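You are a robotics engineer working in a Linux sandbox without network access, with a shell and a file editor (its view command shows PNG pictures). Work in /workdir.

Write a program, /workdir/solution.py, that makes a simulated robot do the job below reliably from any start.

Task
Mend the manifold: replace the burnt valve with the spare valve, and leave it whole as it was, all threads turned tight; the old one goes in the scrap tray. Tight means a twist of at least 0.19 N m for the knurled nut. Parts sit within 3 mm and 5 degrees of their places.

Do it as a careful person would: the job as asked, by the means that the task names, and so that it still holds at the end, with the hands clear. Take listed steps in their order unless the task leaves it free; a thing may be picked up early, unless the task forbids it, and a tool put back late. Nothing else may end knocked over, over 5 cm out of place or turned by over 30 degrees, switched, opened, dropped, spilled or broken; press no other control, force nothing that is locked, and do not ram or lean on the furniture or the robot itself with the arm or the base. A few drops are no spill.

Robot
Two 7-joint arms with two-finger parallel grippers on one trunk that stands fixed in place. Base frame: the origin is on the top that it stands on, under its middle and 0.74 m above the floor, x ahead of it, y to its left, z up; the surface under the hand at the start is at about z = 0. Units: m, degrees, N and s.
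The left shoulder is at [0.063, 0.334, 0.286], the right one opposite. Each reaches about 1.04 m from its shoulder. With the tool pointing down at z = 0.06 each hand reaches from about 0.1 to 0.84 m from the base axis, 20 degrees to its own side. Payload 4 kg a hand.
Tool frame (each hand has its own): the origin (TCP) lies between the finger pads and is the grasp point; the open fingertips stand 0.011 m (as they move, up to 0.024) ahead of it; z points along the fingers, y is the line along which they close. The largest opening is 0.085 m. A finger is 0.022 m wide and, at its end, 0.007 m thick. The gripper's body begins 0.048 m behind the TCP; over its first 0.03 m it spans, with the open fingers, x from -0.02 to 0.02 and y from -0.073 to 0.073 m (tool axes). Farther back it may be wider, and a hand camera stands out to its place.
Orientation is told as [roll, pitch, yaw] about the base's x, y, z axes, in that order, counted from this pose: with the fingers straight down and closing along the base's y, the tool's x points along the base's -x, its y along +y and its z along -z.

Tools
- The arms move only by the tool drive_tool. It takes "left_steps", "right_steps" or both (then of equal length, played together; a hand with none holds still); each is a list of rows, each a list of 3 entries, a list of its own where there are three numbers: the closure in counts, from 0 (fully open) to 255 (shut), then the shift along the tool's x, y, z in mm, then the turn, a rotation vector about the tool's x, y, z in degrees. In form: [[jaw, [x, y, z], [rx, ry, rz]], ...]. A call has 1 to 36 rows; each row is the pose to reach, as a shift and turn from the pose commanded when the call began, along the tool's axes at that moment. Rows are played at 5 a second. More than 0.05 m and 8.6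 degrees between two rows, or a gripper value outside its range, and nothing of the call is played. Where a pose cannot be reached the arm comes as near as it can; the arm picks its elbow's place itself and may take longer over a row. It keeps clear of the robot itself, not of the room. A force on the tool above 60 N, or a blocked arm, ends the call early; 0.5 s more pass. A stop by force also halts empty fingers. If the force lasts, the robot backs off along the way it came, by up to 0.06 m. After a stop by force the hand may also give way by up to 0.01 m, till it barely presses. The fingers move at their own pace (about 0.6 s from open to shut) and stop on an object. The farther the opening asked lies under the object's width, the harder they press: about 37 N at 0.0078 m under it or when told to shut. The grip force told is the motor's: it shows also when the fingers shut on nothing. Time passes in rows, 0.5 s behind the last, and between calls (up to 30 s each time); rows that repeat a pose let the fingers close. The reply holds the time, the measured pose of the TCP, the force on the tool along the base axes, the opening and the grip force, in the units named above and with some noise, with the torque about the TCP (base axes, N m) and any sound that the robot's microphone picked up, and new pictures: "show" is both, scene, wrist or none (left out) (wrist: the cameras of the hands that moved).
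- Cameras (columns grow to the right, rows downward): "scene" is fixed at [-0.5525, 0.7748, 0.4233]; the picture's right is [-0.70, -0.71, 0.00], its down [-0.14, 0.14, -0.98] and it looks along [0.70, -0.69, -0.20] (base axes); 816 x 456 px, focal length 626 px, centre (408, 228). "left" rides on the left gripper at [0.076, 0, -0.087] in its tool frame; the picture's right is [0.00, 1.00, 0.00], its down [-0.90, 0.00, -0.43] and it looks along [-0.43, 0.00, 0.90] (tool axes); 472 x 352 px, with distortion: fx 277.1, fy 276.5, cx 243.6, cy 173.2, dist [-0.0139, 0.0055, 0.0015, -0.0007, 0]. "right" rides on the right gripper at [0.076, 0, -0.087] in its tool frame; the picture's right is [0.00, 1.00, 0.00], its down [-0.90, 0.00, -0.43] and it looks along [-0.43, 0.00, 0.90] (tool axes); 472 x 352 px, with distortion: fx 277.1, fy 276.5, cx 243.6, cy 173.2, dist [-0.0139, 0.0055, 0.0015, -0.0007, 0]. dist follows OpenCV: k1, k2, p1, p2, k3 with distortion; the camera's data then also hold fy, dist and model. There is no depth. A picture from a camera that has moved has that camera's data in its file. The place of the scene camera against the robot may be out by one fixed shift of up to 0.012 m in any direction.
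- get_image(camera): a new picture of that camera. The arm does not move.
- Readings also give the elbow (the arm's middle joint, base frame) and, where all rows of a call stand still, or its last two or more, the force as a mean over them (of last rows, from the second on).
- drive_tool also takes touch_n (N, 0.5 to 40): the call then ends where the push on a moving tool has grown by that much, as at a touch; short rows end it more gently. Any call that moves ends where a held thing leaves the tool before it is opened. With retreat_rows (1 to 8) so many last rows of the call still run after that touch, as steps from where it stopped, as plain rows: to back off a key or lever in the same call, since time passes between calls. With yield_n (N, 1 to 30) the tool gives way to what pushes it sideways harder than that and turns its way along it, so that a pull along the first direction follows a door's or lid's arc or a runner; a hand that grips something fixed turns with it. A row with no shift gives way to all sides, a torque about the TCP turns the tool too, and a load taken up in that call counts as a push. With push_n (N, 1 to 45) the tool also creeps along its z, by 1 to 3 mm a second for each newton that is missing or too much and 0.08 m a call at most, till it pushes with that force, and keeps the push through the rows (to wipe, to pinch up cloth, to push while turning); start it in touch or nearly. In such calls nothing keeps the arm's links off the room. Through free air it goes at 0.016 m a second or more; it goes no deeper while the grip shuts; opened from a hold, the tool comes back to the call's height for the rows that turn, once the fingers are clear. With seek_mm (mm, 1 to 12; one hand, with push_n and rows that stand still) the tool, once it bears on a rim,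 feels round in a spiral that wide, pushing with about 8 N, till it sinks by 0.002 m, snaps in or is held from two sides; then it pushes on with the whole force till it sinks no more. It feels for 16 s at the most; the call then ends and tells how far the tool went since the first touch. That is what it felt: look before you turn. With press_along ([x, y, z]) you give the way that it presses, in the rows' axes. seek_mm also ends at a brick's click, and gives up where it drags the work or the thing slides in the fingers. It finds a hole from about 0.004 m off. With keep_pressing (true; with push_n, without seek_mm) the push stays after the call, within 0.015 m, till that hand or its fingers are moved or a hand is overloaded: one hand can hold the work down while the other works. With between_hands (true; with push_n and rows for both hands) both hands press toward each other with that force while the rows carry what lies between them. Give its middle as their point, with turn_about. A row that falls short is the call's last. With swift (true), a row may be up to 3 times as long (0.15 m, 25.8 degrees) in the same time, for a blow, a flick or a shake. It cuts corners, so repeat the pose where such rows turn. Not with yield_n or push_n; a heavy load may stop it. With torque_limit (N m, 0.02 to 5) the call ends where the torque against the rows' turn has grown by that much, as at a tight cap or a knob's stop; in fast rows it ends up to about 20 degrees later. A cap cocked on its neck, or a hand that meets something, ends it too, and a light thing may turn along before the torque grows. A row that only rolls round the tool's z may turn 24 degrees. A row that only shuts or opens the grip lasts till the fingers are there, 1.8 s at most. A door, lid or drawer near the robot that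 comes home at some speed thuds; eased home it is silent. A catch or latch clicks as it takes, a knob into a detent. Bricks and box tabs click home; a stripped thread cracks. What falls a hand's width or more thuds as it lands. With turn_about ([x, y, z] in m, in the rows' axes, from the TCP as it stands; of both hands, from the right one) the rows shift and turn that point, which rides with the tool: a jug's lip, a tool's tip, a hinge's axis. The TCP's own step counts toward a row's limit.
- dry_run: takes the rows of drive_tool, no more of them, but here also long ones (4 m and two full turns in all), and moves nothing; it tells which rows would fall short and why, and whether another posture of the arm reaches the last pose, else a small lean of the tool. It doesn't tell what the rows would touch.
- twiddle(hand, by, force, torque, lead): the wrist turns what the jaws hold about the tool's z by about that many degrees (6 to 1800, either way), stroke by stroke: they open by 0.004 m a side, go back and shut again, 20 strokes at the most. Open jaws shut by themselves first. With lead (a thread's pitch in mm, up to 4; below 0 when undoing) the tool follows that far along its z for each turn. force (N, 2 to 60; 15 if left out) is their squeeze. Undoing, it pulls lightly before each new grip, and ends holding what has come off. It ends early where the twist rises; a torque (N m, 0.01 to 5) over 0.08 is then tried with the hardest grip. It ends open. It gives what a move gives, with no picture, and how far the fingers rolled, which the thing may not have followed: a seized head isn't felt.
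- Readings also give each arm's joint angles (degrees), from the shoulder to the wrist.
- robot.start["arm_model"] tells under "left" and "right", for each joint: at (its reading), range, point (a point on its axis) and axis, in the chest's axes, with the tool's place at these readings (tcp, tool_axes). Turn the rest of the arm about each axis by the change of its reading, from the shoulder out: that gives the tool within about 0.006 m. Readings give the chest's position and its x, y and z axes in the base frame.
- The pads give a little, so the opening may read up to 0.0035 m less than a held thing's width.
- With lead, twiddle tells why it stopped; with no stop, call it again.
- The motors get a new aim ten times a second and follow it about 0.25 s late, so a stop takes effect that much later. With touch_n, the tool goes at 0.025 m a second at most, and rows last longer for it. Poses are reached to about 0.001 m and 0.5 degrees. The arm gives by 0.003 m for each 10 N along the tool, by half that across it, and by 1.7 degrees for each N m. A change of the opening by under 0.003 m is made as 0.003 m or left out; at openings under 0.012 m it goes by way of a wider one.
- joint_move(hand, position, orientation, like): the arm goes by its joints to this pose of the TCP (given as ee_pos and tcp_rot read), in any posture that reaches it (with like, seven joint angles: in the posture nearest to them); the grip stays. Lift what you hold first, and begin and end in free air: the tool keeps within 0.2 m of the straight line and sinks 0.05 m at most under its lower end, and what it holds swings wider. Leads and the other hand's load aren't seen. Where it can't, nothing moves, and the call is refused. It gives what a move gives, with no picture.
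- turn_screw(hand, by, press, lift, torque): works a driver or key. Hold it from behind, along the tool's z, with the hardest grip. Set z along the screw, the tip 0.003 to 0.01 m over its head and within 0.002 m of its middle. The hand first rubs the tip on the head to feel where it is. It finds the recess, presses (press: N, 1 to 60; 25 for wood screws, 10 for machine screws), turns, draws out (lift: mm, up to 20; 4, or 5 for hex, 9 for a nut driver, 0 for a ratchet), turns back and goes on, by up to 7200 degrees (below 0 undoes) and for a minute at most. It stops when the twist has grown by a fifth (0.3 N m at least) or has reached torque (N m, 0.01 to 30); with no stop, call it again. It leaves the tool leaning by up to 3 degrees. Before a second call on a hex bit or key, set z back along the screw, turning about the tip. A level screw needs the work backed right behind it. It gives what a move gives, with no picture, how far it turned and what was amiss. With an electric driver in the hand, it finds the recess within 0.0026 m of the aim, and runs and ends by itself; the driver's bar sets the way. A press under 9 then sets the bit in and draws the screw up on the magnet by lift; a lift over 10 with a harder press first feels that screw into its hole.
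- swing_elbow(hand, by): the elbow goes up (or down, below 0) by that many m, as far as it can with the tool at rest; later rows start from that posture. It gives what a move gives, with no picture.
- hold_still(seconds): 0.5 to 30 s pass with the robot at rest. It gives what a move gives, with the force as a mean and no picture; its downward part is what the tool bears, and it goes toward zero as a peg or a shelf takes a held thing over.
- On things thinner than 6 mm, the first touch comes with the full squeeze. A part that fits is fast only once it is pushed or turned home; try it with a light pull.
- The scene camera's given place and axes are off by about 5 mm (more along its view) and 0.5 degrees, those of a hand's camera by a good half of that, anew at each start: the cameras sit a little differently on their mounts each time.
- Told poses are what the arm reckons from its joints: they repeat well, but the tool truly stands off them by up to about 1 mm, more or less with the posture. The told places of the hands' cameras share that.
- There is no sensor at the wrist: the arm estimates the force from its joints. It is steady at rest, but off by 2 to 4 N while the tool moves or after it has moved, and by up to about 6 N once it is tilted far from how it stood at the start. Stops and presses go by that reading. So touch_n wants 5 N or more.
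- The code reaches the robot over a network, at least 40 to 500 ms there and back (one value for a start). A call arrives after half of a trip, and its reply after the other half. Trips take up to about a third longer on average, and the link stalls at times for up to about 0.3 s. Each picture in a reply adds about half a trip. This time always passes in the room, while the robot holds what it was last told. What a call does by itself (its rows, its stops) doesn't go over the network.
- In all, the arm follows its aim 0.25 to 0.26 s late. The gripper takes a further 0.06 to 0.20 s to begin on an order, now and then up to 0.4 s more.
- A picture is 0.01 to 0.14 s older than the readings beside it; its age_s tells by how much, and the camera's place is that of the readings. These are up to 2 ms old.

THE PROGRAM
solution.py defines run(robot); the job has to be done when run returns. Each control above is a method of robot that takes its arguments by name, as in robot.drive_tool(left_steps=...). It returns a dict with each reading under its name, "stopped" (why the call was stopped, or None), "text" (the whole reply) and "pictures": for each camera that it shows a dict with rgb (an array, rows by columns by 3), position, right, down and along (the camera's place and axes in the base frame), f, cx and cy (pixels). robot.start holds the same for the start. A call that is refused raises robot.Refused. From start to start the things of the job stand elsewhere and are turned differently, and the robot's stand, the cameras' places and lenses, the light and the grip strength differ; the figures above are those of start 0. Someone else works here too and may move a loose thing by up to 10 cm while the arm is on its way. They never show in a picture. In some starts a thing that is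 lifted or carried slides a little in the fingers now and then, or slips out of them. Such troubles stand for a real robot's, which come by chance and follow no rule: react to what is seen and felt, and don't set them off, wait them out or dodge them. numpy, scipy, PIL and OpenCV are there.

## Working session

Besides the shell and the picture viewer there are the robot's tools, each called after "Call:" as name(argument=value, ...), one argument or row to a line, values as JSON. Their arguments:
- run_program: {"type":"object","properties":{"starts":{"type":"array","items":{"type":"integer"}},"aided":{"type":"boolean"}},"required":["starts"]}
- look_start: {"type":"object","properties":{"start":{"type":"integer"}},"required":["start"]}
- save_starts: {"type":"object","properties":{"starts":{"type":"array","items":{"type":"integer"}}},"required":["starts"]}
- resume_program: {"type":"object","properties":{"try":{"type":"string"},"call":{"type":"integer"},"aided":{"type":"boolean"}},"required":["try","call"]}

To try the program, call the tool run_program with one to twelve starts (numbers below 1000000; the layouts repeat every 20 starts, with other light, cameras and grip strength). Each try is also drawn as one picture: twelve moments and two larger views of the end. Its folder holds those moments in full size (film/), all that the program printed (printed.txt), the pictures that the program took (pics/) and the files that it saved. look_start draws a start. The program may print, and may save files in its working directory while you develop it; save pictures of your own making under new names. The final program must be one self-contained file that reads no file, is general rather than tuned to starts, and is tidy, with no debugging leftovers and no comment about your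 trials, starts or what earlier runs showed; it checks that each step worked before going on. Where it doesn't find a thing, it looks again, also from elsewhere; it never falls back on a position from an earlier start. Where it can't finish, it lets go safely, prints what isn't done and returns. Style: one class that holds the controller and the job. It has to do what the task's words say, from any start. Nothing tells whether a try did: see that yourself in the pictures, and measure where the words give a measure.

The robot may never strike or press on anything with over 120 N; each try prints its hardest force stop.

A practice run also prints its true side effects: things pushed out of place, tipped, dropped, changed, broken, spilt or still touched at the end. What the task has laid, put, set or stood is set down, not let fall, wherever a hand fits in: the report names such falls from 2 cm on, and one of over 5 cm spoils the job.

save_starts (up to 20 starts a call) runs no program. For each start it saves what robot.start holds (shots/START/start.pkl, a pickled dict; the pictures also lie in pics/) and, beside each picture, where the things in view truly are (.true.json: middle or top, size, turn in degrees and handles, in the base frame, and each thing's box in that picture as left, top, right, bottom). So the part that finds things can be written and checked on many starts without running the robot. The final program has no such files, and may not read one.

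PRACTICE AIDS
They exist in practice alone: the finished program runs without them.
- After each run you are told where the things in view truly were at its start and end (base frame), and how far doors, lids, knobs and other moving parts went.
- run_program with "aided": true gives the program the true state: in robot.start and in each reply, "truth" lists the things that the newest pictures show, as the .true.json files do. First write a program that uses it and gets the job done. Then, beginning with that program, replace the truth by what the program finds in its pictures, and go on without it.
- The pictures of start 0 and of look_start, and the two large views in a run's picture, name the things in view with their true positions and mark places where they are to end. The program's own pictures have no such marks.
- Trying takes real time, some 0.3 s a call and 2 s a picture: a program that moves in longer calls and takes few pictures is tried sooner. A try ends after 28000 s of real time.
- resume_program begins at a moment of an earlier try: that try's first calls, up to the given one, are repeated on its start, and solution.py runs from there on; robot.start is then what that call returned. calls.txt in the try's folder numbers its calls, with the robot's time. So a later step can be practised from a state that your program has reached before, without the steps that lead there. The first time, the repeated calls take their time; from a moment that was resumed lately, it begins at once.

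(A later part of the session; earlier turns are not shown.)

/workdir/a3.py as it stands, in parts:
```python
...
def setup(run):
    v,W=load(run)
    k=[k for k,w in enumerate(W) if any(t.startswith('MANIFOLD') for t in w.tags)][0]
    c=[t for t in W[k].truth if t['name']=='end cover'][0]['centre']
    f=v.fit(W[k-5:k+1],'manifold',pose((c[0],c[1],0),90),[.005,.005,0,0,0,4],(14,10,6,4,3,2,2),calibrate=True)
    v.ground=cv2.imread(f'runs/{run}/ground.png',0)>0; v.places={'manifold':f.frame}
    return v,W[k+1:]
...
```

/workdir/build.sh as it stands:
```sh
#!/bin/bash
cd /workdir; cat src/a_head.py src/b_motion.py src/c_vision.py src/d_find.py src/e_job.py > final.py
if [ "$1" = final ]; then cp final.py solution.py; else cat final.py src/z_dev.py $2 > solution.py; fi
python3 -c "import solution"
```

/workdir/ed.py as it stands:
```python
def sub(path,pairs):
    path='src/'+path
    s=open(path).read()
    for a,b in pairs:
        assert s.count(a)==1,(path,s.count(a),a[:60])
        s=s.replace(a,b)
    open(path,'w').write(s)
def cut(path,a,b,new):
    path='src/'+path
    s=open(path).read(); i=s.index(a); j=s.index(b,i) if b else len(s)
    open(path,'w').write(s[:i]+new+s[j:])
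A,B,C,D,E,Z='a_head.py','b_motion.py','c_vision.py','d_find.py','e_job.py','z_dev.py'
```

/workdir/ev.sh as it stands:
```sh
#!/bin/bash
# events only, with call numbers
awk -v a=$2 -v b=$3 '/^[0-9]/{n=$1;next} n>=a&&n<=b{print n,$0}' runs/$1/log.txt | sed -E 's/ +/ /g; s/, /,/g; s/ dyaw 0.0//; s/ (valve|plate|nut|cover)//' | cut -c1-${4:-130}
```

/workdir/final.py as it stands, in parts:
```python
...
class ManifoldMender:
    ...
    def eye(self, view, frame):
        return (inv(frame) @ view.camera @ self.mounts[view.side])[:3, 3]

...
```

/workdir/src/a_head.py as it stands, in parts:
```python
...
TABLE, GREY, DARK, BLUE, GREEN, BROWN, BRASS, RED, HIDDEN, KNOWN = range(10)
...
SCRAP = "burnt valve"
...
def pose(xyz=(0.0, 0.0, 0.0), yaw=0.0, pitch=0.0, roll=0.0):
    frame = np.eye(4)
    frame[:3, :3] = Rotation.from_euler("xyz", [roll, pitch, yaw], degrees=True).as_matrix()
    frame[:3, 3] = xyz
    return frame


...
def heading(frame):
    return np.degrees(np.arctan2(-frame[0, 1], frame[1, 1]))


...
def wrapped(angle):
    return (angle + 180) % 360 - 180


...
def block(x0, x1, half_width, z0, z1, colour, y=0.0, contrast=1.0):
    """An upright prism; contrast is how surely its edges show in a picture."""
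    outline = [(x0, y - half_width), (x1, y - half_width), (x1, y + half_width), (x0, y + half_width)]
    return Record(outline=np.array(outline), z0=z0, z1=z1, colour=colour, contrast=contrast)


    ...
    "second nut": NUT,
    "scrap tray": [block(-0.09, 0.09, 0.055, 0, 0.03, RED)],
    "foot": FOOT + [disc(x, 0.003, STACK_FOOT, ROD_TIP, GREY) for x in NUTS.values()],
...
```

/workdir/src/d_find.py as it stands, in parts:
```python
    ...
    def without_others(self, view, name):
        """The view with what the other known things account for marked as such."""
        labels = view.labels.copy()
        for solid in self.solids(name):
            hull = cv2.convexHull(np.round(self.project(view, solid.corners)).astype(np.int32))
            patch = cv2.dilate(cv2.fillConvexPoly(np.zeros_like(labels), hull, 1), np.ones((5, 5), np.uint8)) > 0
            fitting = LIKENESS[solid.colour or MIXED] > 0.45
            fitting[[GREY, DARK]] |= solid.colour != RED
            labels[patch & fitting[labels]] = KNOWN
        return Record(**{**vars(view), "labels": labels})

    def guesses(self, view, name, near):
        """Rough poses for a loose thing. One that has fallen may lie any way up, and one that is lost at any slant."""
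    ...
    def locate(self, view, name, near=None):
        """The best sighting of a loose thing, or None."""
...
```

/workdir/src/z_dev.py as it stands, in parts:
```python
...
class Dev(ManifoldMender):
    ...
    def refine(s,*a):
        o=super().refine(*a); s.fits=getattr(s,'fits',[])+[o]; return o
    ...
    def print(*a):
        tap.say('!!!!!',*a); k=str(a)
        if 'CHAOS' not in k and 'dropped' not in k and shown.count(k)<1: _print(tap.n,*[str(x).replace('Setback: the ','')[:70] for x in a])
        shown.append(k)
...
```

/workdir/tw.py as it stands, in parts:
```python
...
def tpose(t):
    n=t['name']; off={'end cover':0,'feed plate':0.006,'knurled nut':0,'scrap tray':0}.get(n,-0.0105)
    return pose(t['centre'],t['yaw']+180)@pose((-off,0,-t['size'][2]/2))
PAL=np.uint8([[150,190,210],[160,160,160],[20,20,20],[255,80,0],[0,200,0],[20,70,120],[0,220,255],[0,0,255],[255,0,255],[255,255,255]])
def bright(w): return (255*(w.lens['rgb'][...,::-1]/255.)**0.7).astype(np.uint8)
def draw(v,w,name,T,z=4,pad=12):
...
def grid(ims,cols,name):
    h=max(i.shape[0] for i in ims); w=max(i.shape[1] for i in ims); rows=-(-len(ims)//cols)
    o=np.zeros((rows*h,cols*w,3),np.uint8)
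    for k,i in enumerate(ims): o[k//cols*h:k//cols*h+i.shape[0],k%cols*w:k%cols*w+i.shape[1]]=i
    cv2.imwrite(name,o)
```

```bash
cd /workdir; cat > b6.py <<'EOF'
from a3 import *
run=sys.argv[1]; ids=[int(a) for a in sys.argv[2:]]
v,W=setup(run); foot=v.places.pop('manifold'); v.places={'foot':foot}
ims=[]
for w in W:
    if w.i in ids:
        t=[t for t in w.truth or [] if t['name']=='scrap tray']
        print(w.i,t)
        ims+= [bright(w),PAL[w.labels]]
        v.reply=w.reply
        if t:
            T=tpose(t[0]); o=v.refine(w,'scrap tray',T,(0.006,0.006,0,0,0,8)); print(o.edges,o.colours,(o.frame-T)[:3,3])
grid(ims,4,'v/t.png')
EOF
python3 b6.py 018_start26 217 218 223 226 230 234
```

```text
217 [{'name': 'scrap tray', 'top': [0.27, 0.15, 0.004], 'size': [0.174, 0.104], 'yaw': -90.0}, {'name': 'scrap tray', 'centre': [0.27, 0.15, 0.015], 'size': [0.18, 0.11, 0.03], 'yaw': -90.0, 'tilt': 0, 'foot_top_z': [0.0, 0.03]}]Traceback (most recent call last):
  File "/workdir/b6.py", line 12, in <module>
    T=tpose(t[0]); o=v.refine(w,'scrap tray',T,(0.006,0.006,0,0,0,8)); print(o.edges,o.colours,(o.frame-T)[:3,3])
  File "<string>", line 27, in tpose
KeyError: 'centre'
```

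View /workdir/v/t.png

```text
The path /workdir/v/t.png does not exist. Please provide a valid path.
```

```bash
cd /workdir; sed -i "s/if t\['name'\]=='scrap tray'\]/if t['name']=='scrap tray' and 'centre' in t]/" b6.py; python3 b6.py 018_start26 217 218 223 226 230 234
```

```text
217 [{'name': 'scrap tray', 'centre': [0.27, 0.15, 0.015], 'size': [0.18, 0.11, 0.03], 'yaw': -90.0, 'tilt': 0, 'foot_top_z': [0.0, 0.03]}]
0.5783132530120482 0.9999999999999998 [-0.00084747  0.00152555  0.        ]
218 [{'name': 'scrap tray', 'centre': [0.27, 0.15, 0.015], 'size': [0.18, 0.11, 0.03], 'yaw': -90.0, 'tilt': 0, 'foot_top_z': [0.0, 0.03]}]
0.5662650602409639 0.9999999999999998 [-0.00081248  0.00154386  0.        ]
223 [{'name': 'scrap tray', 'centre': [0.27, 0.15, 0.015], 'size': [0.18, 0.11, 0.03], 'yaw': -90.0, 'tilt': 0, 'foot_top_z': [0.0, 0.03]}]
0.5909090909090909 0.9376623376623373 [ 0.00262695 -0.00301792  0.        ]
226 [{'name': 'scrap tray', 'centre': [0.27, 0.15, 0.015], 'size': [0.18, 0.11, 0.03], 'yaw': -90.0, 'tilt': 0, 'foot_top_z': [0.0, 0.03]}]
0.16494845360824742 0.1571428571428572 [-2.44209291e-03  4.00470930e-05  0.00000000e+00]
230 [{'name': 'scrap tray', 'centre': [0.27, 0.15, 0.015], 'size': [0.18, 0.11, 0.03], 'yaw': -90.0, 'tilt': 0, 'foot_top_z': [0.0, 0.03]}]
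0.20348837209302326 0.10725388601036268 [ 0.01373252 -0.01067174  0.        ]
234 []
```

View /workdir/v/t.png

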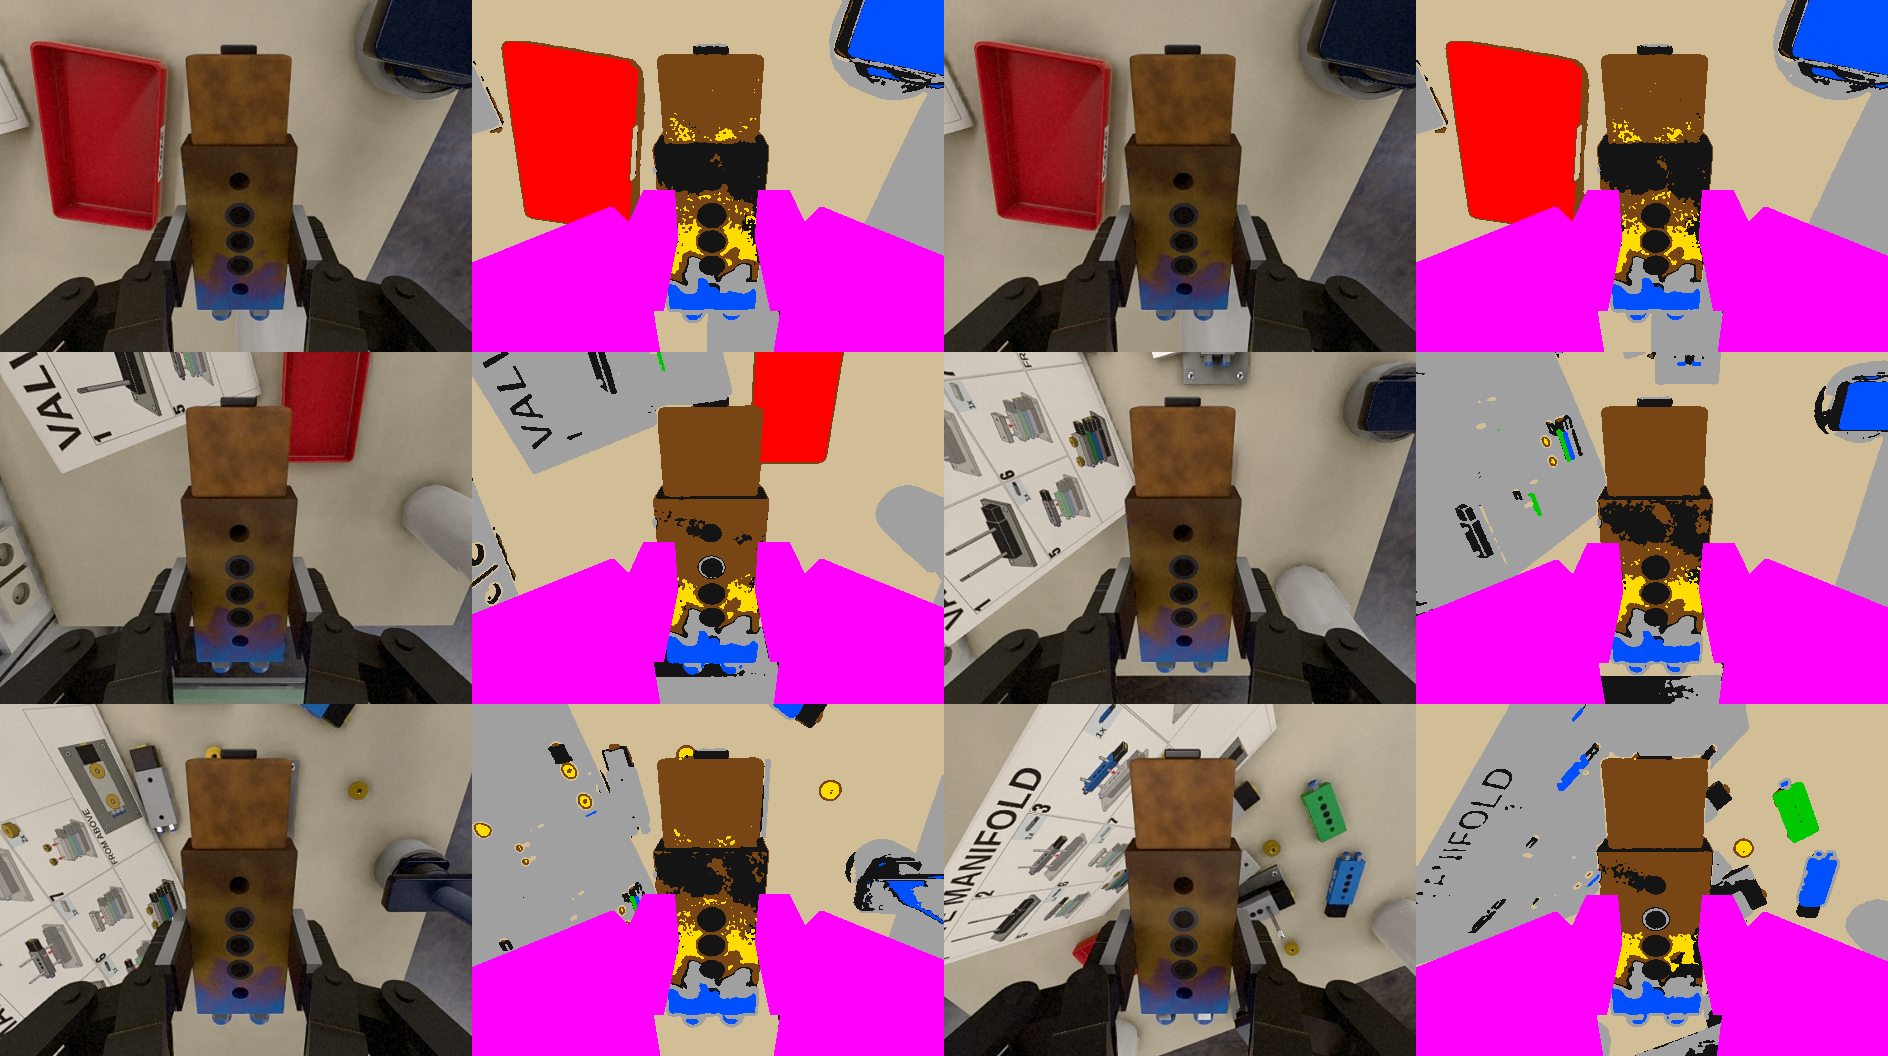

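```bash
cd /workdir; cat > b7.py <<'EOF'
from a3 import *
ims=[]
for run,ids in (('018_start26',(217,)),('018_start31',(198,199)),('018_start29',None),('018_start15',None)):
    v,W=setup(run); foot=v.places.pop('manifold'); v.places={'foot':foot}
    if ids is None: ids=[w.i for w in W if any(t.startswith('LOC scrap tray') for t in w.tags)][:1]
    for w in W:
        if w.i in ids:
            t=[t for t in w.truth or [] if t['name']=='scrap tray' and 'centre' in t]
            v.reply=w.reply
            if t:
                T=tpose(t[0]); o=v.refine(w,'scrap tray',T,(0.006,0.006,0,0,0,8)); print(run,w.i,o.edges,o.colours,(o.frame-T)[:3,3])
                ims.append(draw(v,w,'scrap tray',T,z=4))
grid(ims[:3]+ims[-1:],2,'v/t.png')
EOF
python3 b7.py
```

```text
018_start26 217 0.5783132530120482 0.9999999999999998 [-0.00084747  0.00152555  0.        ]
018_start31 198 0.5238095238095238 0.9402173913043479 [-0.00235245 -0.00080453  0.        ]
018_start31 199 0.514792899408284 0.9402173913043479 [-0.00238747 -0.00069406  0.        ]
018_start29 149 0.745945945945946 0.9953846153846151 [-0.00022981  0.00184739  0.        ]
018_start15 192 0.6347305389221557 1.0000000000000002 [-3.04283752e-05  1.67267838e-03  0.00000000e+00]
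```

View /workdir/v/t.png

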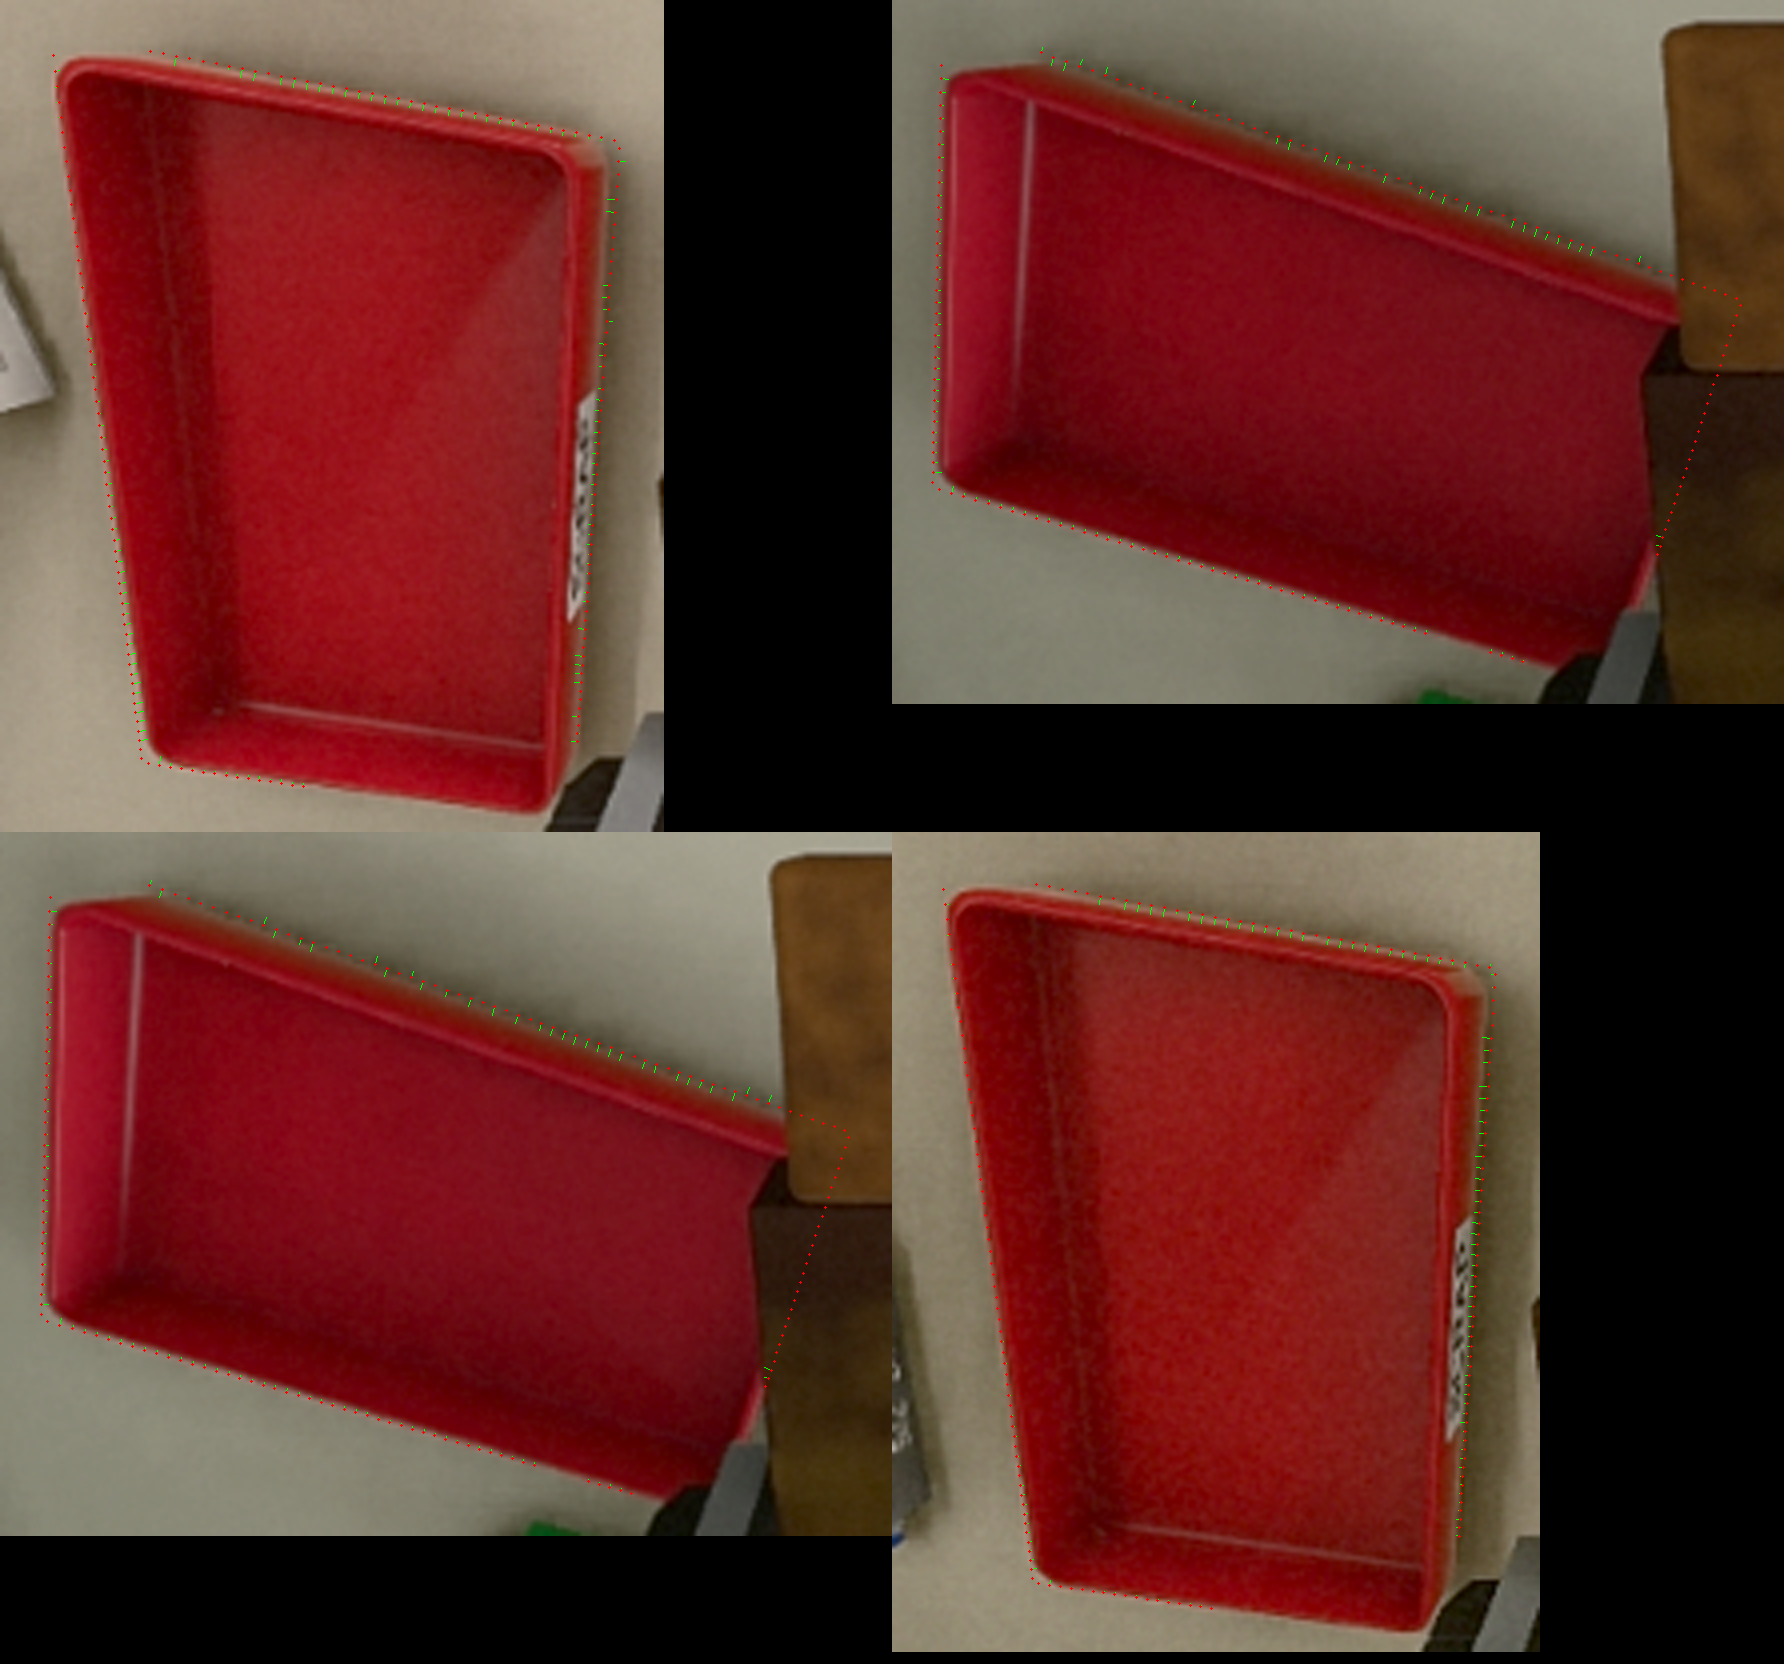

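```bash
cd /workdir; cp -r src old/src018; python3 - <<'EOF'
exec(open('ed.py').read())
sub(A,[('"scrap tray": [block(-0.09, 0.09, 0.055, 0, 0.03, RED)],','"scrap tray": [block(-0.0895, 0.0895, 0.0545, 0, 0.03, RED, contrast=0.2),\n                   block(-0.0895, 0.0895, 0.0545, 0.029, 0.03, None)],')])
sub(D,[('''            fitting[[GREY, DARK]] |= solid.colour != RED
            labels[patch & fitting[labels]] = KNOWN
''','''            fitting[[GREY, DARK]] |= solid.colour != RED
            labels[patch & fitting[labels]] = KNOWN
            if solid.name == self.held:
                labels[patch] = HIDDEN
''')])
EOF
./build.sh; ls runs; cat > b8.py <<'EOF'
from a3 import *
from multiprocessing import Pool
def one(run):
    v,W=setup(run); foot=v.places.pop('manifold'); v.places={'foot':foot}; out=[]
    for w in W:
        if any(t.startswith('LOC scrap tray') for t in w.tags) and w.side=='left':
            t=[t for t in w.truth or [] if t['name']=='scrap tray' and 'centre' in t]
            v.reply=w.reply
            if t:
                T=tpose(t[0]); v.places={'foot':foot,'scrap tray':T}
                v.held=SCRAP if v.opening<0.045 else None; v.grip=pose((0,0,-0.0265))
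                if v.held: v.places[SCRAP]=np.eye(4)
                o=v.locate(w,'scrap tray',pose((0.002,-0.002,0))@T)
                out.append('%s %d %s %s'%(run,w.i,'held' if v.held else 'free','none' if o is None else 'e%.2f c%.2f %s %.1f'%(o.edges,o.colours,np.round((o.frame-T)[:2,3]*1000,1),wrapped(heading(o.frame)-heading(T)))))
                if len(out)>=5: break
    return out
runs=sorted(r for r in os.listdir('runs') if r.startswith(('018','014')))
with Pool(6) as p:
    for o in p.map(one,runs): print('\n'.join(o))
EOF
nproc; python3 b8.py
```

```text
002_start0
003_start0
004_start0
005_start0
006_start1
007_start1
008_start10
008_start12
008_start14
008_start16
008_start17
008_start2
008_start3
008_start4
008_start5
008_start6
008_start7
008_start9
009_start1
009_start3
009_start4
009_start5
009_start6
009_start7
010_start0
010_start11
010_start16
010_start17
010_start2
010_start3
011_start17
011_start2
011_start3
012_start17
012_start3
013_start13
013_start15
013_start18
013_start19
013_start20
013_start21
013_start22
013_start30
013_start31
013_start8
014_start15
014_start23
014_start24
014_start25
014_start26
014_start27
014_start28
014_start29
014_start32
014_start33
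014_start34
014_start8
015_start15
015_start20
015_start21
015_start22
015_start23
015_start25
015_start29
015_start31
015_start32
015_start34
016_start32
017_start15
017_start20
017_start21
017_start22
017_start23
017_start25
017_start31
017_start32
018_start15
018_start22
018_start23
018_start26
018_start29
018_start31
2
014_start15 154 held e0.97 c1.00 [ 0.9 -1.1] -0.1
014_start15 157 held e0.97 c1.00 [ 0.7 -0.9] -0.1
014_start15 158 held e0.97 c1.00 [ 0.7 -0.9] -0.1
014_start15 169 free e0.97 c0.80 [ 0.6 -0.9] -0.1
014_start23 158 held e0.97 c1.00 [1.1 0. ] 0.1
014_start23 159 held e0.97 c1.00 [1.  0.1] 0.1
014_start23 171 free e0.99 c0.77 [1.4 1. ] 0.1
014_start24 153 held e0.96 c1.00 [-1.8  0.6] 0.8
014_start24 154 held e0.96 c1.00 [-1.8  0.6] 0.8
014_start24 165 free e0.97 c0.81 [-0.2  0.6] 0.8
014_start25 157 held e0.97 c1.00 [ 0.3 -0.1] 0.1
014_start25 158 held e0.97 c1.00 [ 0.3 -0. ] 0.1
014_start25 169 free e0.94 c0.78 [0.3 0.3] 0.1
014_start26 148 held e0.97 c1.00 [-1.3 -0.9] 1.0
014_start26 151 held e0.97 c1.00 [-1.4 -1.3] 1.0
014_start26 152 held e0.97 c1.00 [-1.4 -1.3] 1.0
014_start26 164 free e0.97 c0.80 [ 1.3 -1.6] 0.9
014_start27 148 held e0.97 c1.00 [ 0.3 -0.8] 0.1
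014_start27 151 held e0.97 c1.00 [ 0.2 -0.4] 0.1
014_start27 152 held e0.97 c1.00 [ 0.2 -0.4] 0.1
014_start27 163 free e0.98 c0.76 [-0.1  0.2] -0.1
014_start28 169 held e0.98 c1.00 [ 0.9 -2.6] -0.3
014_start28 170 held e0.98 c1.00 [ 0.9 -2.5] -0.3
014_start28 182 free e0.98 c0.79 [ 0.2 -1.4] -0.4
014_start29 148 held e0.97 c1.00 [ 0.3 -0.4] -0.2
014_start29 151 held e0.97 c1.00 [ 0.6 -0.4] -0.2
014_start29 152 held e0.96 c1.00 [ 0.6 -0.4] -0.2
014_start29 163 free e0.99 c0.77 [-0.1 -0.2] -0.2
014_start32 146 held e0.96 c1.00 [ 1.2 -0.5] -0.1
014_start32 147 held e0.96 c1.00 [ 1.2 -0.4] -0.1
014_start32 159 free e0.97 c0.76 [0.3 0.5] -0.2
014_start33 145 held e0.96 c1.00 [-0.6 -2. ] 0.3
014_start33 148 held e0.96 c1.00 [-0.7 -2.2] 0.3
014_start33 149 held e0.96 c1.00 [-0.7 -2.1] 0.3
014_start33 160 free e0.97 c0.76 [ 1.  -1.5] 0.2
014_start34 165 held e0.96 c1.00 [-0.9  0.5] 0.3
014_start34 166 held e0.97 c1.00 [-0.9  0.6] 0.3
014_start34 177 free e0.97 c0.77 [-0.2  0.7] 0.2
014_start8 174 held e0.96 c1.00 [ 0.5 -1.8] -0.3
014_start8 175 held e0.96 c1.00 [ 0.5 -1.7] -0.3
014_start8 186 free e0.97 c0.78 [-0.5 -1.2] -0.4
018_start15 192 held e0.97 c1.00 [0.4 1. ] 0.4
018_start15 193 held e0.97 c1.00 [0.4 1.1] 0.4
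018_start15 204 free e0.97 c0.77 [ 0.6 -0.8] 0.3

018_start23 150 held e0.97 c1.00 [1.1 0.4] 0.1
018_start23 151 held e0.97 c1.00 [1.2 0.4] 0.1
018_start23 162 free e0.99 c0.77 [1.6 1. ] -0.0
018_start26 217 held e0.88 c1.00 [-0.3  1. ] 0.9
018_start26 218 held e0.88 c1.00 [-0.3  1. ] 0.9
018_start26 223 held e0.99 c1.00 [ 2.2 -2.6] 0.4
018_start26 226 held none
018_start26 230 held none
018_start29 149 held e0.96 c1.00 [ 0.  -0.8] -0.1
018_start29 152 held e0.96 c1.00 [-0.2 -1. ] -0.1
018_start29 153 held e0.97 c1.00 [-0.1 -0.9] -0.1
018_start29 165 free e0.99 c0.77 [-0.3 -0.1] -0.2
018_start31 198 held e0.92 c1.00 [ 0.3 -0.3] -0.0
018_start31 199 held e0.92 c1.00 [ 0.3 -0.2] -0.0
018_start31 203 held e0.99 c1.00 [-1.   0.8] -0.2
018_start31 206 held none
018_start31 209 held none
```

```bash
cd /workdir; ./ev.sh 018_start31 318 380; echo; ./ev.sh 018_start22 140 330 | head -60
```

```text
318 LOC scrap tray none
321 LOC scrap tray [269.3,150.3,0.0] y-90.3 t0.0 e0.61 c1.00 ERR [-0.7,0.3,-0.0] dyaw 179.7 ttilt 0
324 LOC scrap tray none
327 LOC scrap tray none
331 LOC scrap tray none
334 LOC scrap tray [269.8,149.4,0.0] y-90.1 t0.0 e0.75 c1.00 ERR [-0.2,-0.6,-0.0] dyaw 179.9 ttilt 0
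335 LOC scrap tray [269.9,149.3,0.0] y-90.1 t0.0 e0.75 c1.00 ERR [-0.1,-0.7,-0.0] dyaw 179.9 ttilt 0
339 GRIP burnt [-2.0,-0.6,-13.3] y179.9 t173.3 n1 e1.00 c0.90 ERR [-0.0,1.2,0.9] dyaw 179.7 ttilt 173
345 LOC burnt [269.2,138.5,21.7] y89.8 t180.0 e1.00 c0.96 ERR [0.3,0.0,0.2] dyaw 179.8 ttilt 180
346 LOC scrap tray [269.9,179.5,0.0] y-90.0 t0.0 e0.75 c0.98 ERR [-0.1,29.5,0.0] dyaw 180.0 ttilt 0
346 !!!!! Setback: the burnt is not in the scrap tray.
348 LOC burnt [269.3,138.6,4.0] y-90.3 t0.0 e0.87 c0.81 ERR [0.3,0.1,-0.5] dyaw -0.3 ttilt 180
349 LOC burnt none
352 LOC burnt [268.5,138.4,21.7] y89.7 t180.0 e0.96 c0.97 ERR [-0.5,-0.1,0.2] dyaw 179.7 ttilt 180
353 GRASP burnt left [0.0,0.0,-8.8] y-180.0 t180.0
355 LOC burnt [269.2,138.7,21.7] y89.9 t180.0 e1.00 c0.95 ERR [0.3,0.2,0.2] dyaw 179.9 ttilt 180
357 LOC burnt [269.1,138.5,21.7] y89.8 t180.0 e0.99 c0.91 ERR [0.1,-0.0,0.2] dyaw 179.8 ttilt 180
362 GRIP burnt [-0.9,-0.2,-8.1] y179.8 t179.7 n1 e0.99 c0.90 ERR [0.1,1.1,1.8] dyaw 179.7 ttilt 180
365 LOC scrap tray none
366 LOC scrap tray none
367 LOC scrap tray none
370 LOC scrap tray none
373 LOC scrap tray none
376 LOC scrap tray none
380 LOC scrap tray none

142 LOC feed [74.2,-112.8,22.5] y-160.9 t155.8 e0.99 c0.97 ERR [-2.1,-1.2,-1.3] dyaw -178.9 ttilt 24
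142 ===== scrap burnt
145 RODS burnt [-0.2,0.7,0.9] y0.5 t0.6 n14 e0.87 c0.91 ERR [-0.4,-0.7,0.3] dyaw 1.0 ttilt 0
149 GRIP burnt [0.2,-0.1,-25.6] y0.6 t0.4 n1 e0.99 c0.96 ERR [-0.1,0.3,0.4] dyaw 0.2 ttilt 0
153 !!!!! CHAOS burnt [41.0,13.0,161.0] -> [([42.0,190.0,26.0],-59,180)]
153 !!!!! Setback: dropped.
155 LOC burnt none
156 LOC burnt none
161 LOC burnt none
164 LOC burnt none
167 LOC burnt [55.3,-105.1,29.4] y-145.8 t177.4 e0.98 c0.91 ERR [-3.6,-1.3,-4.6] dyaw -177.8 ttilt 180
167 GRASP burnt left none
167 !!!!! Setback: the burnt lies where no hand can get at it.
169 LOC burnt [55.0,-105.0,28.8] y-145.7 t177.3 e0.99 c0.92 ERR [-3.9,-1.2,-5.2] dyaw -177.7 ttilt 180
169 GRASP burnt left none
169 !!!!! Setback: the burnt lies where no hand can get at it.
171 LOC burnt [55.1,-105.0,29.0] y-145.7 t177.3 e0.99 c0.93 ERR [-3.8,-1.2,-5.0] dyaw -177.7 ttilt 180
171 GRASP burnt left none
171 !!!!! Setback: the burnt lies where no hand can get at it.
173 LOC burnt [55.1,-105.0,29.0] y-145.8 t177.3 e0.99 c0.92 ERR [-3.8,-1.3,-5.0] dyaw -177.8 ttilt 180
173 GRASP burnt left none
173 !!!!! Setback: the burnt lies where no hand can get at it.
175 LOC burnt [54.9,-104.8,28.6] y-145.6 t177.2 e0.99 c0.92 ERR [-4.0,-1.1,-5.4] dyaw -177.6 ttilt 180
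175 GRASP burnt left none
175 !!!!! Setback: the burnt lies where no hand can get at it.
177 LOC burnt [55.3,-104.9,29.3] y-145.7 t177.1 e0.99 c0.92 ERR [-3.6,-1.2,-4.7] dyaw -177.7 ttilt 180
177 GRASP burnt left none
177 !!!!! Setback: the burnt lies where no hand can get at it.
179 LOC burnt [55.2,-105.0,29.1] y-145.8 t177.3 e0.99 c0.92 ERR [-3.7,-1.3,-4.9] dyaw -177.8 ttilt 180
179 GRASP burnt left none
179 !!!!! Setback: the burnt lies where no hand can get at it.
181 LOC burnt [55.1,-105.1,29.2] y-145.8 t177.4 e0.99 c0.91 ERR [-3.8,-1.3,-4.9] dyaw -177.8 ttilt 180
181 GRASP burnt left none
181 !!!!! Setback: the burnt lies where no hand can get at it.
181 ===== withdraw None
183 !!!!! Not done: scrapping the burnt,fitting the spare valve,fitting the feed plate,fitting the grey valve,fitting the end cove
```

```bash
cd /workdir; ./ev.sh 018_start29 300 420 | head -70; cat x2.py; cat src/z_dev.py
```

```text
301 LOC end [55.7,-131.1,0.0] y87.8 t0.0 e0.98 c1.00 ERR [-0.3,0.9,0.5] dyaw -0.2 ttilt 180
306 GRIP end [0.2,0.1,-27.2] y0.1 t1.7 n1 e0.97 c1.00 ERR [-0.6,0.9,0.0] dyaw -0.1 ttilt 180
309 GRIP end [-0.3,0.0,-26.6] y0.2 t1.0 n1 e0.89 c1.00 ERR [-0.3,1.0,0.1] dyaw -0.1 ttilt 178
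316 RODS end [2.1,0.1,-0.8] y-0.3 t3.6 n5 e0.87 c1.00 ERR [-0.3,2.9,-0.3] dyaw -0.5 ttilt 180
316 ===== screw_on first
318 GRASP first left [0.0,0.0,26.5] y89.8 t0.0
320 LOC first [331.1,-155.1,0.0] y-0.0 t0.0 e0.82 c1.00 ERR [-0.9,-0.1,-0.5] ttilt 0
322 LOC first [331.4,-154.9,0.0] y-0.0 t0.0 e1.00 c1.00 ERR [-0.6,0.1,-0.5] ttilt 0
327 GRIP first [-0.4,0.1,-27.3] y-0.0 t1.9 n1 e0.91 c1.00 ERR [-0.0,0.5,-0.7] ttilt 0
330 !!!!! CHAOS first [19.0,-39.0,153.0] -> [([148.0,-20.0,11.0],-132,44),([79.0,-141.0,9.0],105,0)]
330 !!!!! Setback: dropped.
332 LOC first [215.9,-1.8,13.4] y-158.3 t90.0 e0.72 c1.00 ERR [-2.0,-2.9,2.4] ttilt 44
333 LOC first [221.0,4.8,13.4] y170.2 t90.0 e0.90 c1.00 ERR [2.6,8.2,2.4] ttilt 44
333 GRASP first left none
337 DRAG first right [209.4,6.8,40.9] y-90.0 t0.0 [-0.104 -0.06 0. ]
339 LOC first none
340 LOC first none
343 LOC first none
344 LOC first none
349 LOC first [215.7,-4.2,13.4] y-153.4 t90.0 e0.79 c0.94 ERR [-1.9,-6.0,2.4] ttilt 44
352 LOC first [199.4,-14.0,13.4] y53.6 t90.0 e0.79 c1.00 ERR [-5.5,-5.1,2.4] ttilt 44
356 LOC first [221.7,0.8,14.8] y-132.4 t87.5 e0.84 c0.96 ERR [5.9,-3.5,4.2] ttilt 44
357 GRASP first left [-15.6,0.0,20.2] y-0.0 t68.0
360 LOC first [206.1,-16.1,13.4] y80.7 t90.0 e0.75 c1.00 ERR [-2.5,-5.7,2.4] ttilt 44
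360 GRASP first left none
361 DRAG first left [208.0,-4.5,40.9] y-0.0 t0.0 [0.12 0. 0. ]
364 LOC first [207.1,-16.4,13.4] y83.5 t90.0 e0.71 c1.00 ERR [-1.9,-6.0,2.4] ttilt 44
371 LOC first [237.6,-2.3,13.4] y165.6 t90.0 e0.86 c1.00 ERR [-1.6,-2.2,0.4] ttilt 90
371 GRASP first left none
372 DRAG first left [226.2,-4.2,43.0] y90.0 t15.0 [ 0.043 -0.025 0. ]
374 LOC first [222.6,4.7,18.0] y-15.7 t87.3 e0.97 c1.00 ERR [-0.2,0.4,5.4] ttilt 90
375 GRASP first left [-13.6,-0.0,23.0] y180.0 t60.0
377 LOC first [226.8,3.8,19.0] y-17.4 t91.4 e0.96 c1.00 ERR [3.9,-0.8,5.7] ttilt 90
378 GRASP first left [-13.1,0.0,11.8] y-0.0 t90.0
380 LOC first [225.3,-10.1,13.4] y75.3 t90.0 e0.89 c0.90 ERR [-3.6,-3.9,0.4] ttilt 90
381 GRASP first left [-14.9,0.0,7.1] y180.0 t102.0
384 LOC first [222.4,5.0,13.4] y-13.9 t90.0 e0.96 c0.96 ERR [-0.3,1.0,0.4] ttilt 90
384 GRASP first left none
385 DRAG first left [233.8,-2.6,43.0] y90.0 t15.0 [ 0.025 -0.043 0. ]
387 LOC first [222.5,5.1,16.4] y-15.3 t88.7 e0.99 c0.96 ERR [-0.3,0.8,3.5] ttilt 90
393 LOC first [246.5,-8.4,0.0] y-0.0 t0.0 e0.97 c1.00 ERR [-0.5,-0.4,-0.5] ttilt 180
393 !!!!! Setback: the first does not lie still.
395 LOC first [246.4,-8.2,15.2] y-0.0 t175.0 e0.92 c1.00 ERR [-0.8,0.5,-2.3] ttilt 180
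398 GRASP first right [-0.0,0.0,-9.6] y90.1 t180.0
400 LOC first [248.7,-12.7,16.9] y-0.0 t180.0 e0.91 c1.00 ERR [1.7,-4.7,-0.6] ttilt 180
403 GRASP first left [-0.0,0.0,-9.6] y90.2 t180.0
405 LOC first [246.4,-8.2,16.9] y-0.0 t180.0 e0.89 c1.00 ERR [-0.6,-0.2,-0.6] ttilt 180
406 GRASP first left [-0.0,0.0,-9.6] y90.2 t180.0
408 LOC first [246.6,-8.2,16.9] y-0.0 t180.0 e0.81 c1.00 ERR [-0.4,-0.2,-0.6] ttilt 180
410 LOC first [246.2,-7.7,16.9] y-0.0 t180.0 e0.92 c1.00 ERR [-0.8,0.3,-0.6] ttilt 180
415 GRIP first [0.3,-0.6,-9.5] y0.0 t176.5 n1 e0.87 c1.00 ERR [-0.5,-0.2,0.4] ttilt 180
416 SPOT first [332.0,-154.0,16.9] y89.8 t180.0
419 GRIP first [1.2,-0.0,-9.6] y0.0 t175.3 n27 e0.84 c1.00 ERR [-0.1,0.8,0.2] ttilt 176

# chaos: let parts go near the manifold
import zlib
_drive=ManifoldMender.drive
def chaos_drive(s,frames,jaws=None,**o):
    if not hasattr(s,'rng'):
        s.rng=np.random.default_rng(zlib.crc32(np.asarray(s.robot.start['pictures']['left']['rgb']).tobytes())+SEED); s.drops={}
    n=s.held
    if n and not jaws and not o and len(frames)>1 and s.drops.get(n,0)<1 and 'foot' in s.places and s.rng.random()<(PN if n in NUTS else PP):
        fine=[s.aim]+list(frames); fine=[f for a,b in zip(fine,fine[1:]) for f in s.path(a,b,0.006)]
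        ok=[k for k,f in enumerate(fine) if (f@s.grip)[2,3]>ROD_TIP+0.004 and (f@s.grip)[2,3]<0.2 and 0.002<norm((f@s.grip-s.seats[n])[:2,3])<RADIUS]
        if ok:
            s.drops[n]=s.drops.get(n,0)+1
            f=fine[s.rng.choice(ok)]; _drive(s,s.path(s.aim,f))
            s.held=None; _drive(s,[f,f,f],[s.jaw_for(s.opening+0.02)]*3); s.places[n]=s.hand@s.grip; s.fallen.add(n)
            r=s.robot.drive_tool(**{s.side+'_steps':[[s.jaws[s.side],[0,0,0],[0,0,0]]]*5},show='both')
            M=s.places['foot']; nm='knurled nut' if n in NUTS else n
            tr=[(np.round(placed(inv(M),np.array(t['centre']))*1000).tolist(),round(wrapped(t['yaw']-180-heading(M))),t['tilt']) for t in r['truth'] if t['name']==nm and 'centre' in t]
            print('CHAOS',n,np.round((inv(M)@s.places[n])[:3,3]*1000).tolist(),'->',tr)
            raise RuntimeError('dropped')
    return _drive(s,frames,jaws,**o)
Dev.drive=chaos_drive
SEED=1; PN=0.15; PP=0.6; RADIUS=0.06


# ---- development harness
import pickle, time, traceback, functools
class Tap:
    def __init__(s, robot):
        s.r=robot; s.start=robot.start; s.Refused=robot.Refused; s.n=0; s.f=open('log.txt','w'); s.truth=robot.start.get('truth'); s.t=0
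        s.log=[('start',None,s.strip(robot.start))]
    def strip(s,r):
        r=dict(r); r['pictures']={k:{a:b for a,b in p.items() if a!='rgb'} for k,p in (r.get('pictures') or {}).items()}; return r
    def say(s,*a): s.f.write(' '.join(map(str,a))+'\n')
    def __getattr__(s,name):
        def call(**k):
            s.n+=1
            try: r=getattr(s.r,name)(**k)
            except s.Refused as e:
                s.log.append((name,k,str(e))); s.say(s.n,name,'REFUSED',e); raise
            s.log.append((name,k,s.strip(r)))
            if r.get('pictures'): s.truth=r.get('truth')
            h=k.get('hand') or ('left' if 'left_steps' in k else 'right')
            opt={a:b for a,b in k.items() if 'steps' not in a and a not in('hand','position','orientation','like')}
            if name=='dry_run': s.say(s.n,'dry',h,r['text'][:200].replace('\n',' '))
            else:
                s.t=r['time_s']
                ex={a:v for a,v in r.items() if not a.startswith(('left','right','chest','truth','pictures','text','stopped','time_s','stops so'))}
                s.say(s.n,name[:5],h[0],len(k.get(h+'_steps',[])),r['time_s'],r[h+'_ee_pos'],r[h+'_tcp_rot'],'F',r[h+'_contact_force'],'o',r[h+'_opening'],'q',[round(q) for q in r[h+'_joint angles']],opt or '',(r['stopped'] or '')[:110],ex or '')
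            return r
        return call
def fmt(T): return '%s y%.1f t%.1f'%(np.round(T[:3,3]*1000,1).tolist(),heading(T),tilt(T))
class Dev(ManifoldMender):
    def true(s,name,T):
        n='knurled nut' if name in NUTS else name
        c=[t for t in (s.robot.truth or []) if t['name']==n and 'centre' in t]
        if not c: return ''
        off={'end cover':0,'feed plate':0.006,'knurled nut':0,'scrap tray':0}.get(n,-0.0105)
        mine=placed(T,np.array([off,0,0.0085 if n!='scrap tray' else 0.015]))
        t=min(c,key=lambda t:norm(t['centre']-mine))
        return 'ERR %s dyaw %.1f ttilt %s'%(np.round((mine-t['centre'])*1000,1).tolist(),0 if name in NUTS else wrapped(heading(T)-t['yaw']-180),t['tilt'])
    def locate(s,view,name,*a,**k):
        o=super().locate(view,name,*a,**k)
        s.robot.say('   LOC',name,*( [fmt(o.frame),'e%.2f c%.2f'%(o.edges,o.colours),s.true(name,o.frame)] if o else ['none'])); return o
    def refine(s,*a):
        o=super().refine(*a); s.fits=getattr(s,'fits',[])+[o]; return o
    def best(s):
        o=max(s.fits,key=lambda o:o.edges); return 'n%d e%.2f c%.2f'%(len(s.fits),o.edges,o.colours)
    def measure_grip(s):
        s.fits=[]
        try: return super().measure_grip()
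        finally:
            if s.fits: s.robot.say('   GRIP',s.held,fmt(s.grip),s.best(),s.true(s.held,s.hand@s.grip))
    def see_on_rods(s,name):
        s.fits=[]; o=super().see_on_rods(name)
        s.robot.say('   RODS',name,'none' if o is None else fmt(inv(s.seats[name])@o),s.best(),'' if o is None else s.true(name,o)); return o
    def measure_manifold(s):
        super().measure_manifold(); s.robot.say('   MANIFOLD',fmt(s.places['foot']),np.round(s.mounts['left'][:3,3]*1000,1),np.round(turn_of(s.mounts['left']),2))
    def plan_grasp(s,name):
        o=super().plan_grasp(name); s.robot.say('   GRASP',name,s.side,'none' if o is None else fmt(o)); return o
    def plan_drag(s,name):
        o=super().plan_drag(name); s.robot.say('   DRAG',name,s.side,fmt(o[0]),o[1].round(3)); return o
    def plan_spot(s,*a):
        o=super().plan_spot(*a); s.robot.say('   SPOT',s.held,fmt(o)); return o
    def attempt(s,action,name):
        s.robot.say('=====',action.__name__,name); return super().attempt(action,name)
_print=print
def run(robot):
    global print
    tap=Tap(robot)
    shown=[]
    def print(*a):
        tap.say('!!!!!',*a); k=str(a)
        if 'CHAOS' not in k and 'dropped' not in k and shown.count(k)<1: _print(tap.n,*[str(x).replace('Setback: the ','')[:70] for x in a])
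        shown.append(k)
    d=Dev(tap)
    try: d.run()
    except Exception: tap.say(traceback.format_exc()); _print('CRASH',traceback.format_exc()[-300:])
    finally:
        pickle.dump(tap.log,open('calls.pkl','wb')); tap.f.close(); cv2.imwrite('ground.png',np.uint8(d.ground)*255)
```

```bash
cd /workdir; cat > b9.py <<'EOF'
from a3 import *
run='018_start31'
v,W=setup(run); foot=v.places.pop('manifold'); v.places={'foot':foot}; ims=[]
for w in W:
    if w.i in (346,321,334):
        t=[t for t in w.truth or [] if t['name']=='scrap tray' and 'centre' in t]
        v.reply=w.reply
        T=tpose(t[0]); v.places={'foot':foot,'scrap tray':T}
        v.held=SCRAP if v.opening<0.045 else None; v.grip=pose((0,0,-0.0085),roll=180)
        v.places[SCRAP]=pose((0.2692,0.1385,0.0217),89.8,0,180)
        for sh in (0,0.01,0.02,0.03):
            o=v.refine(v.without_others(w,'scrap tray'),'scrap tray',pose((0,sh,0))@T,(0.006,0.006,0,0,0,8)); print(w.i,sh,'e%.2f c%.2f s%.2f'%(o.edges,o.colours,o.score),np.round((o.frame-T)[:2,3]*1000,1))
        o=v.locate(w,'scrap tray',T); print('e%.2f c%.2f'%(o.edges,o.colours),np.round((o.frame-T)[:2,3]*1000,1))
        ims.append(bright(w))
grid(ims,3,'v/t.png')
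EOF
python3 b9.py
```

```text
321 0 e0.99 c1.00 s1.46 [-1.1  0.7]
321 0.01 e0.95 c0.94 s1.37 [-1.1  9.3]
321 0.02 e0.77 c0.93 s1.17 [-1.1 16.8]
321 0.03 e0.73 c0.87 s1.06 [-1.  27.6]
e0.99 c1.00 [-1.1  0.7]
334 0 e0.97 c1.00 s1.70 [0.1 0. ]
334 0.01 e0.85 c0.94 s1.43 [ 0.1 10.1]
334 0.02 e0.82 c0.94 s1.37 [ 0.1 15. ]
334 0.03 e0.81 c0.89 s1.27 [ 0.1 30. ]Traceback (most recent call last):
  File "/workdir/b9.py", line 13, in <module>
    o=v.locate(w,'scrap tray',T); print('e%.2f c%.2f'%(o.edges,o.colours),np.round((o.frame-T)[:2,3]*1000,1))
                                                       ^^^^^^^
AttributeError: 'NoneType' object has no attribute 'edges'
```

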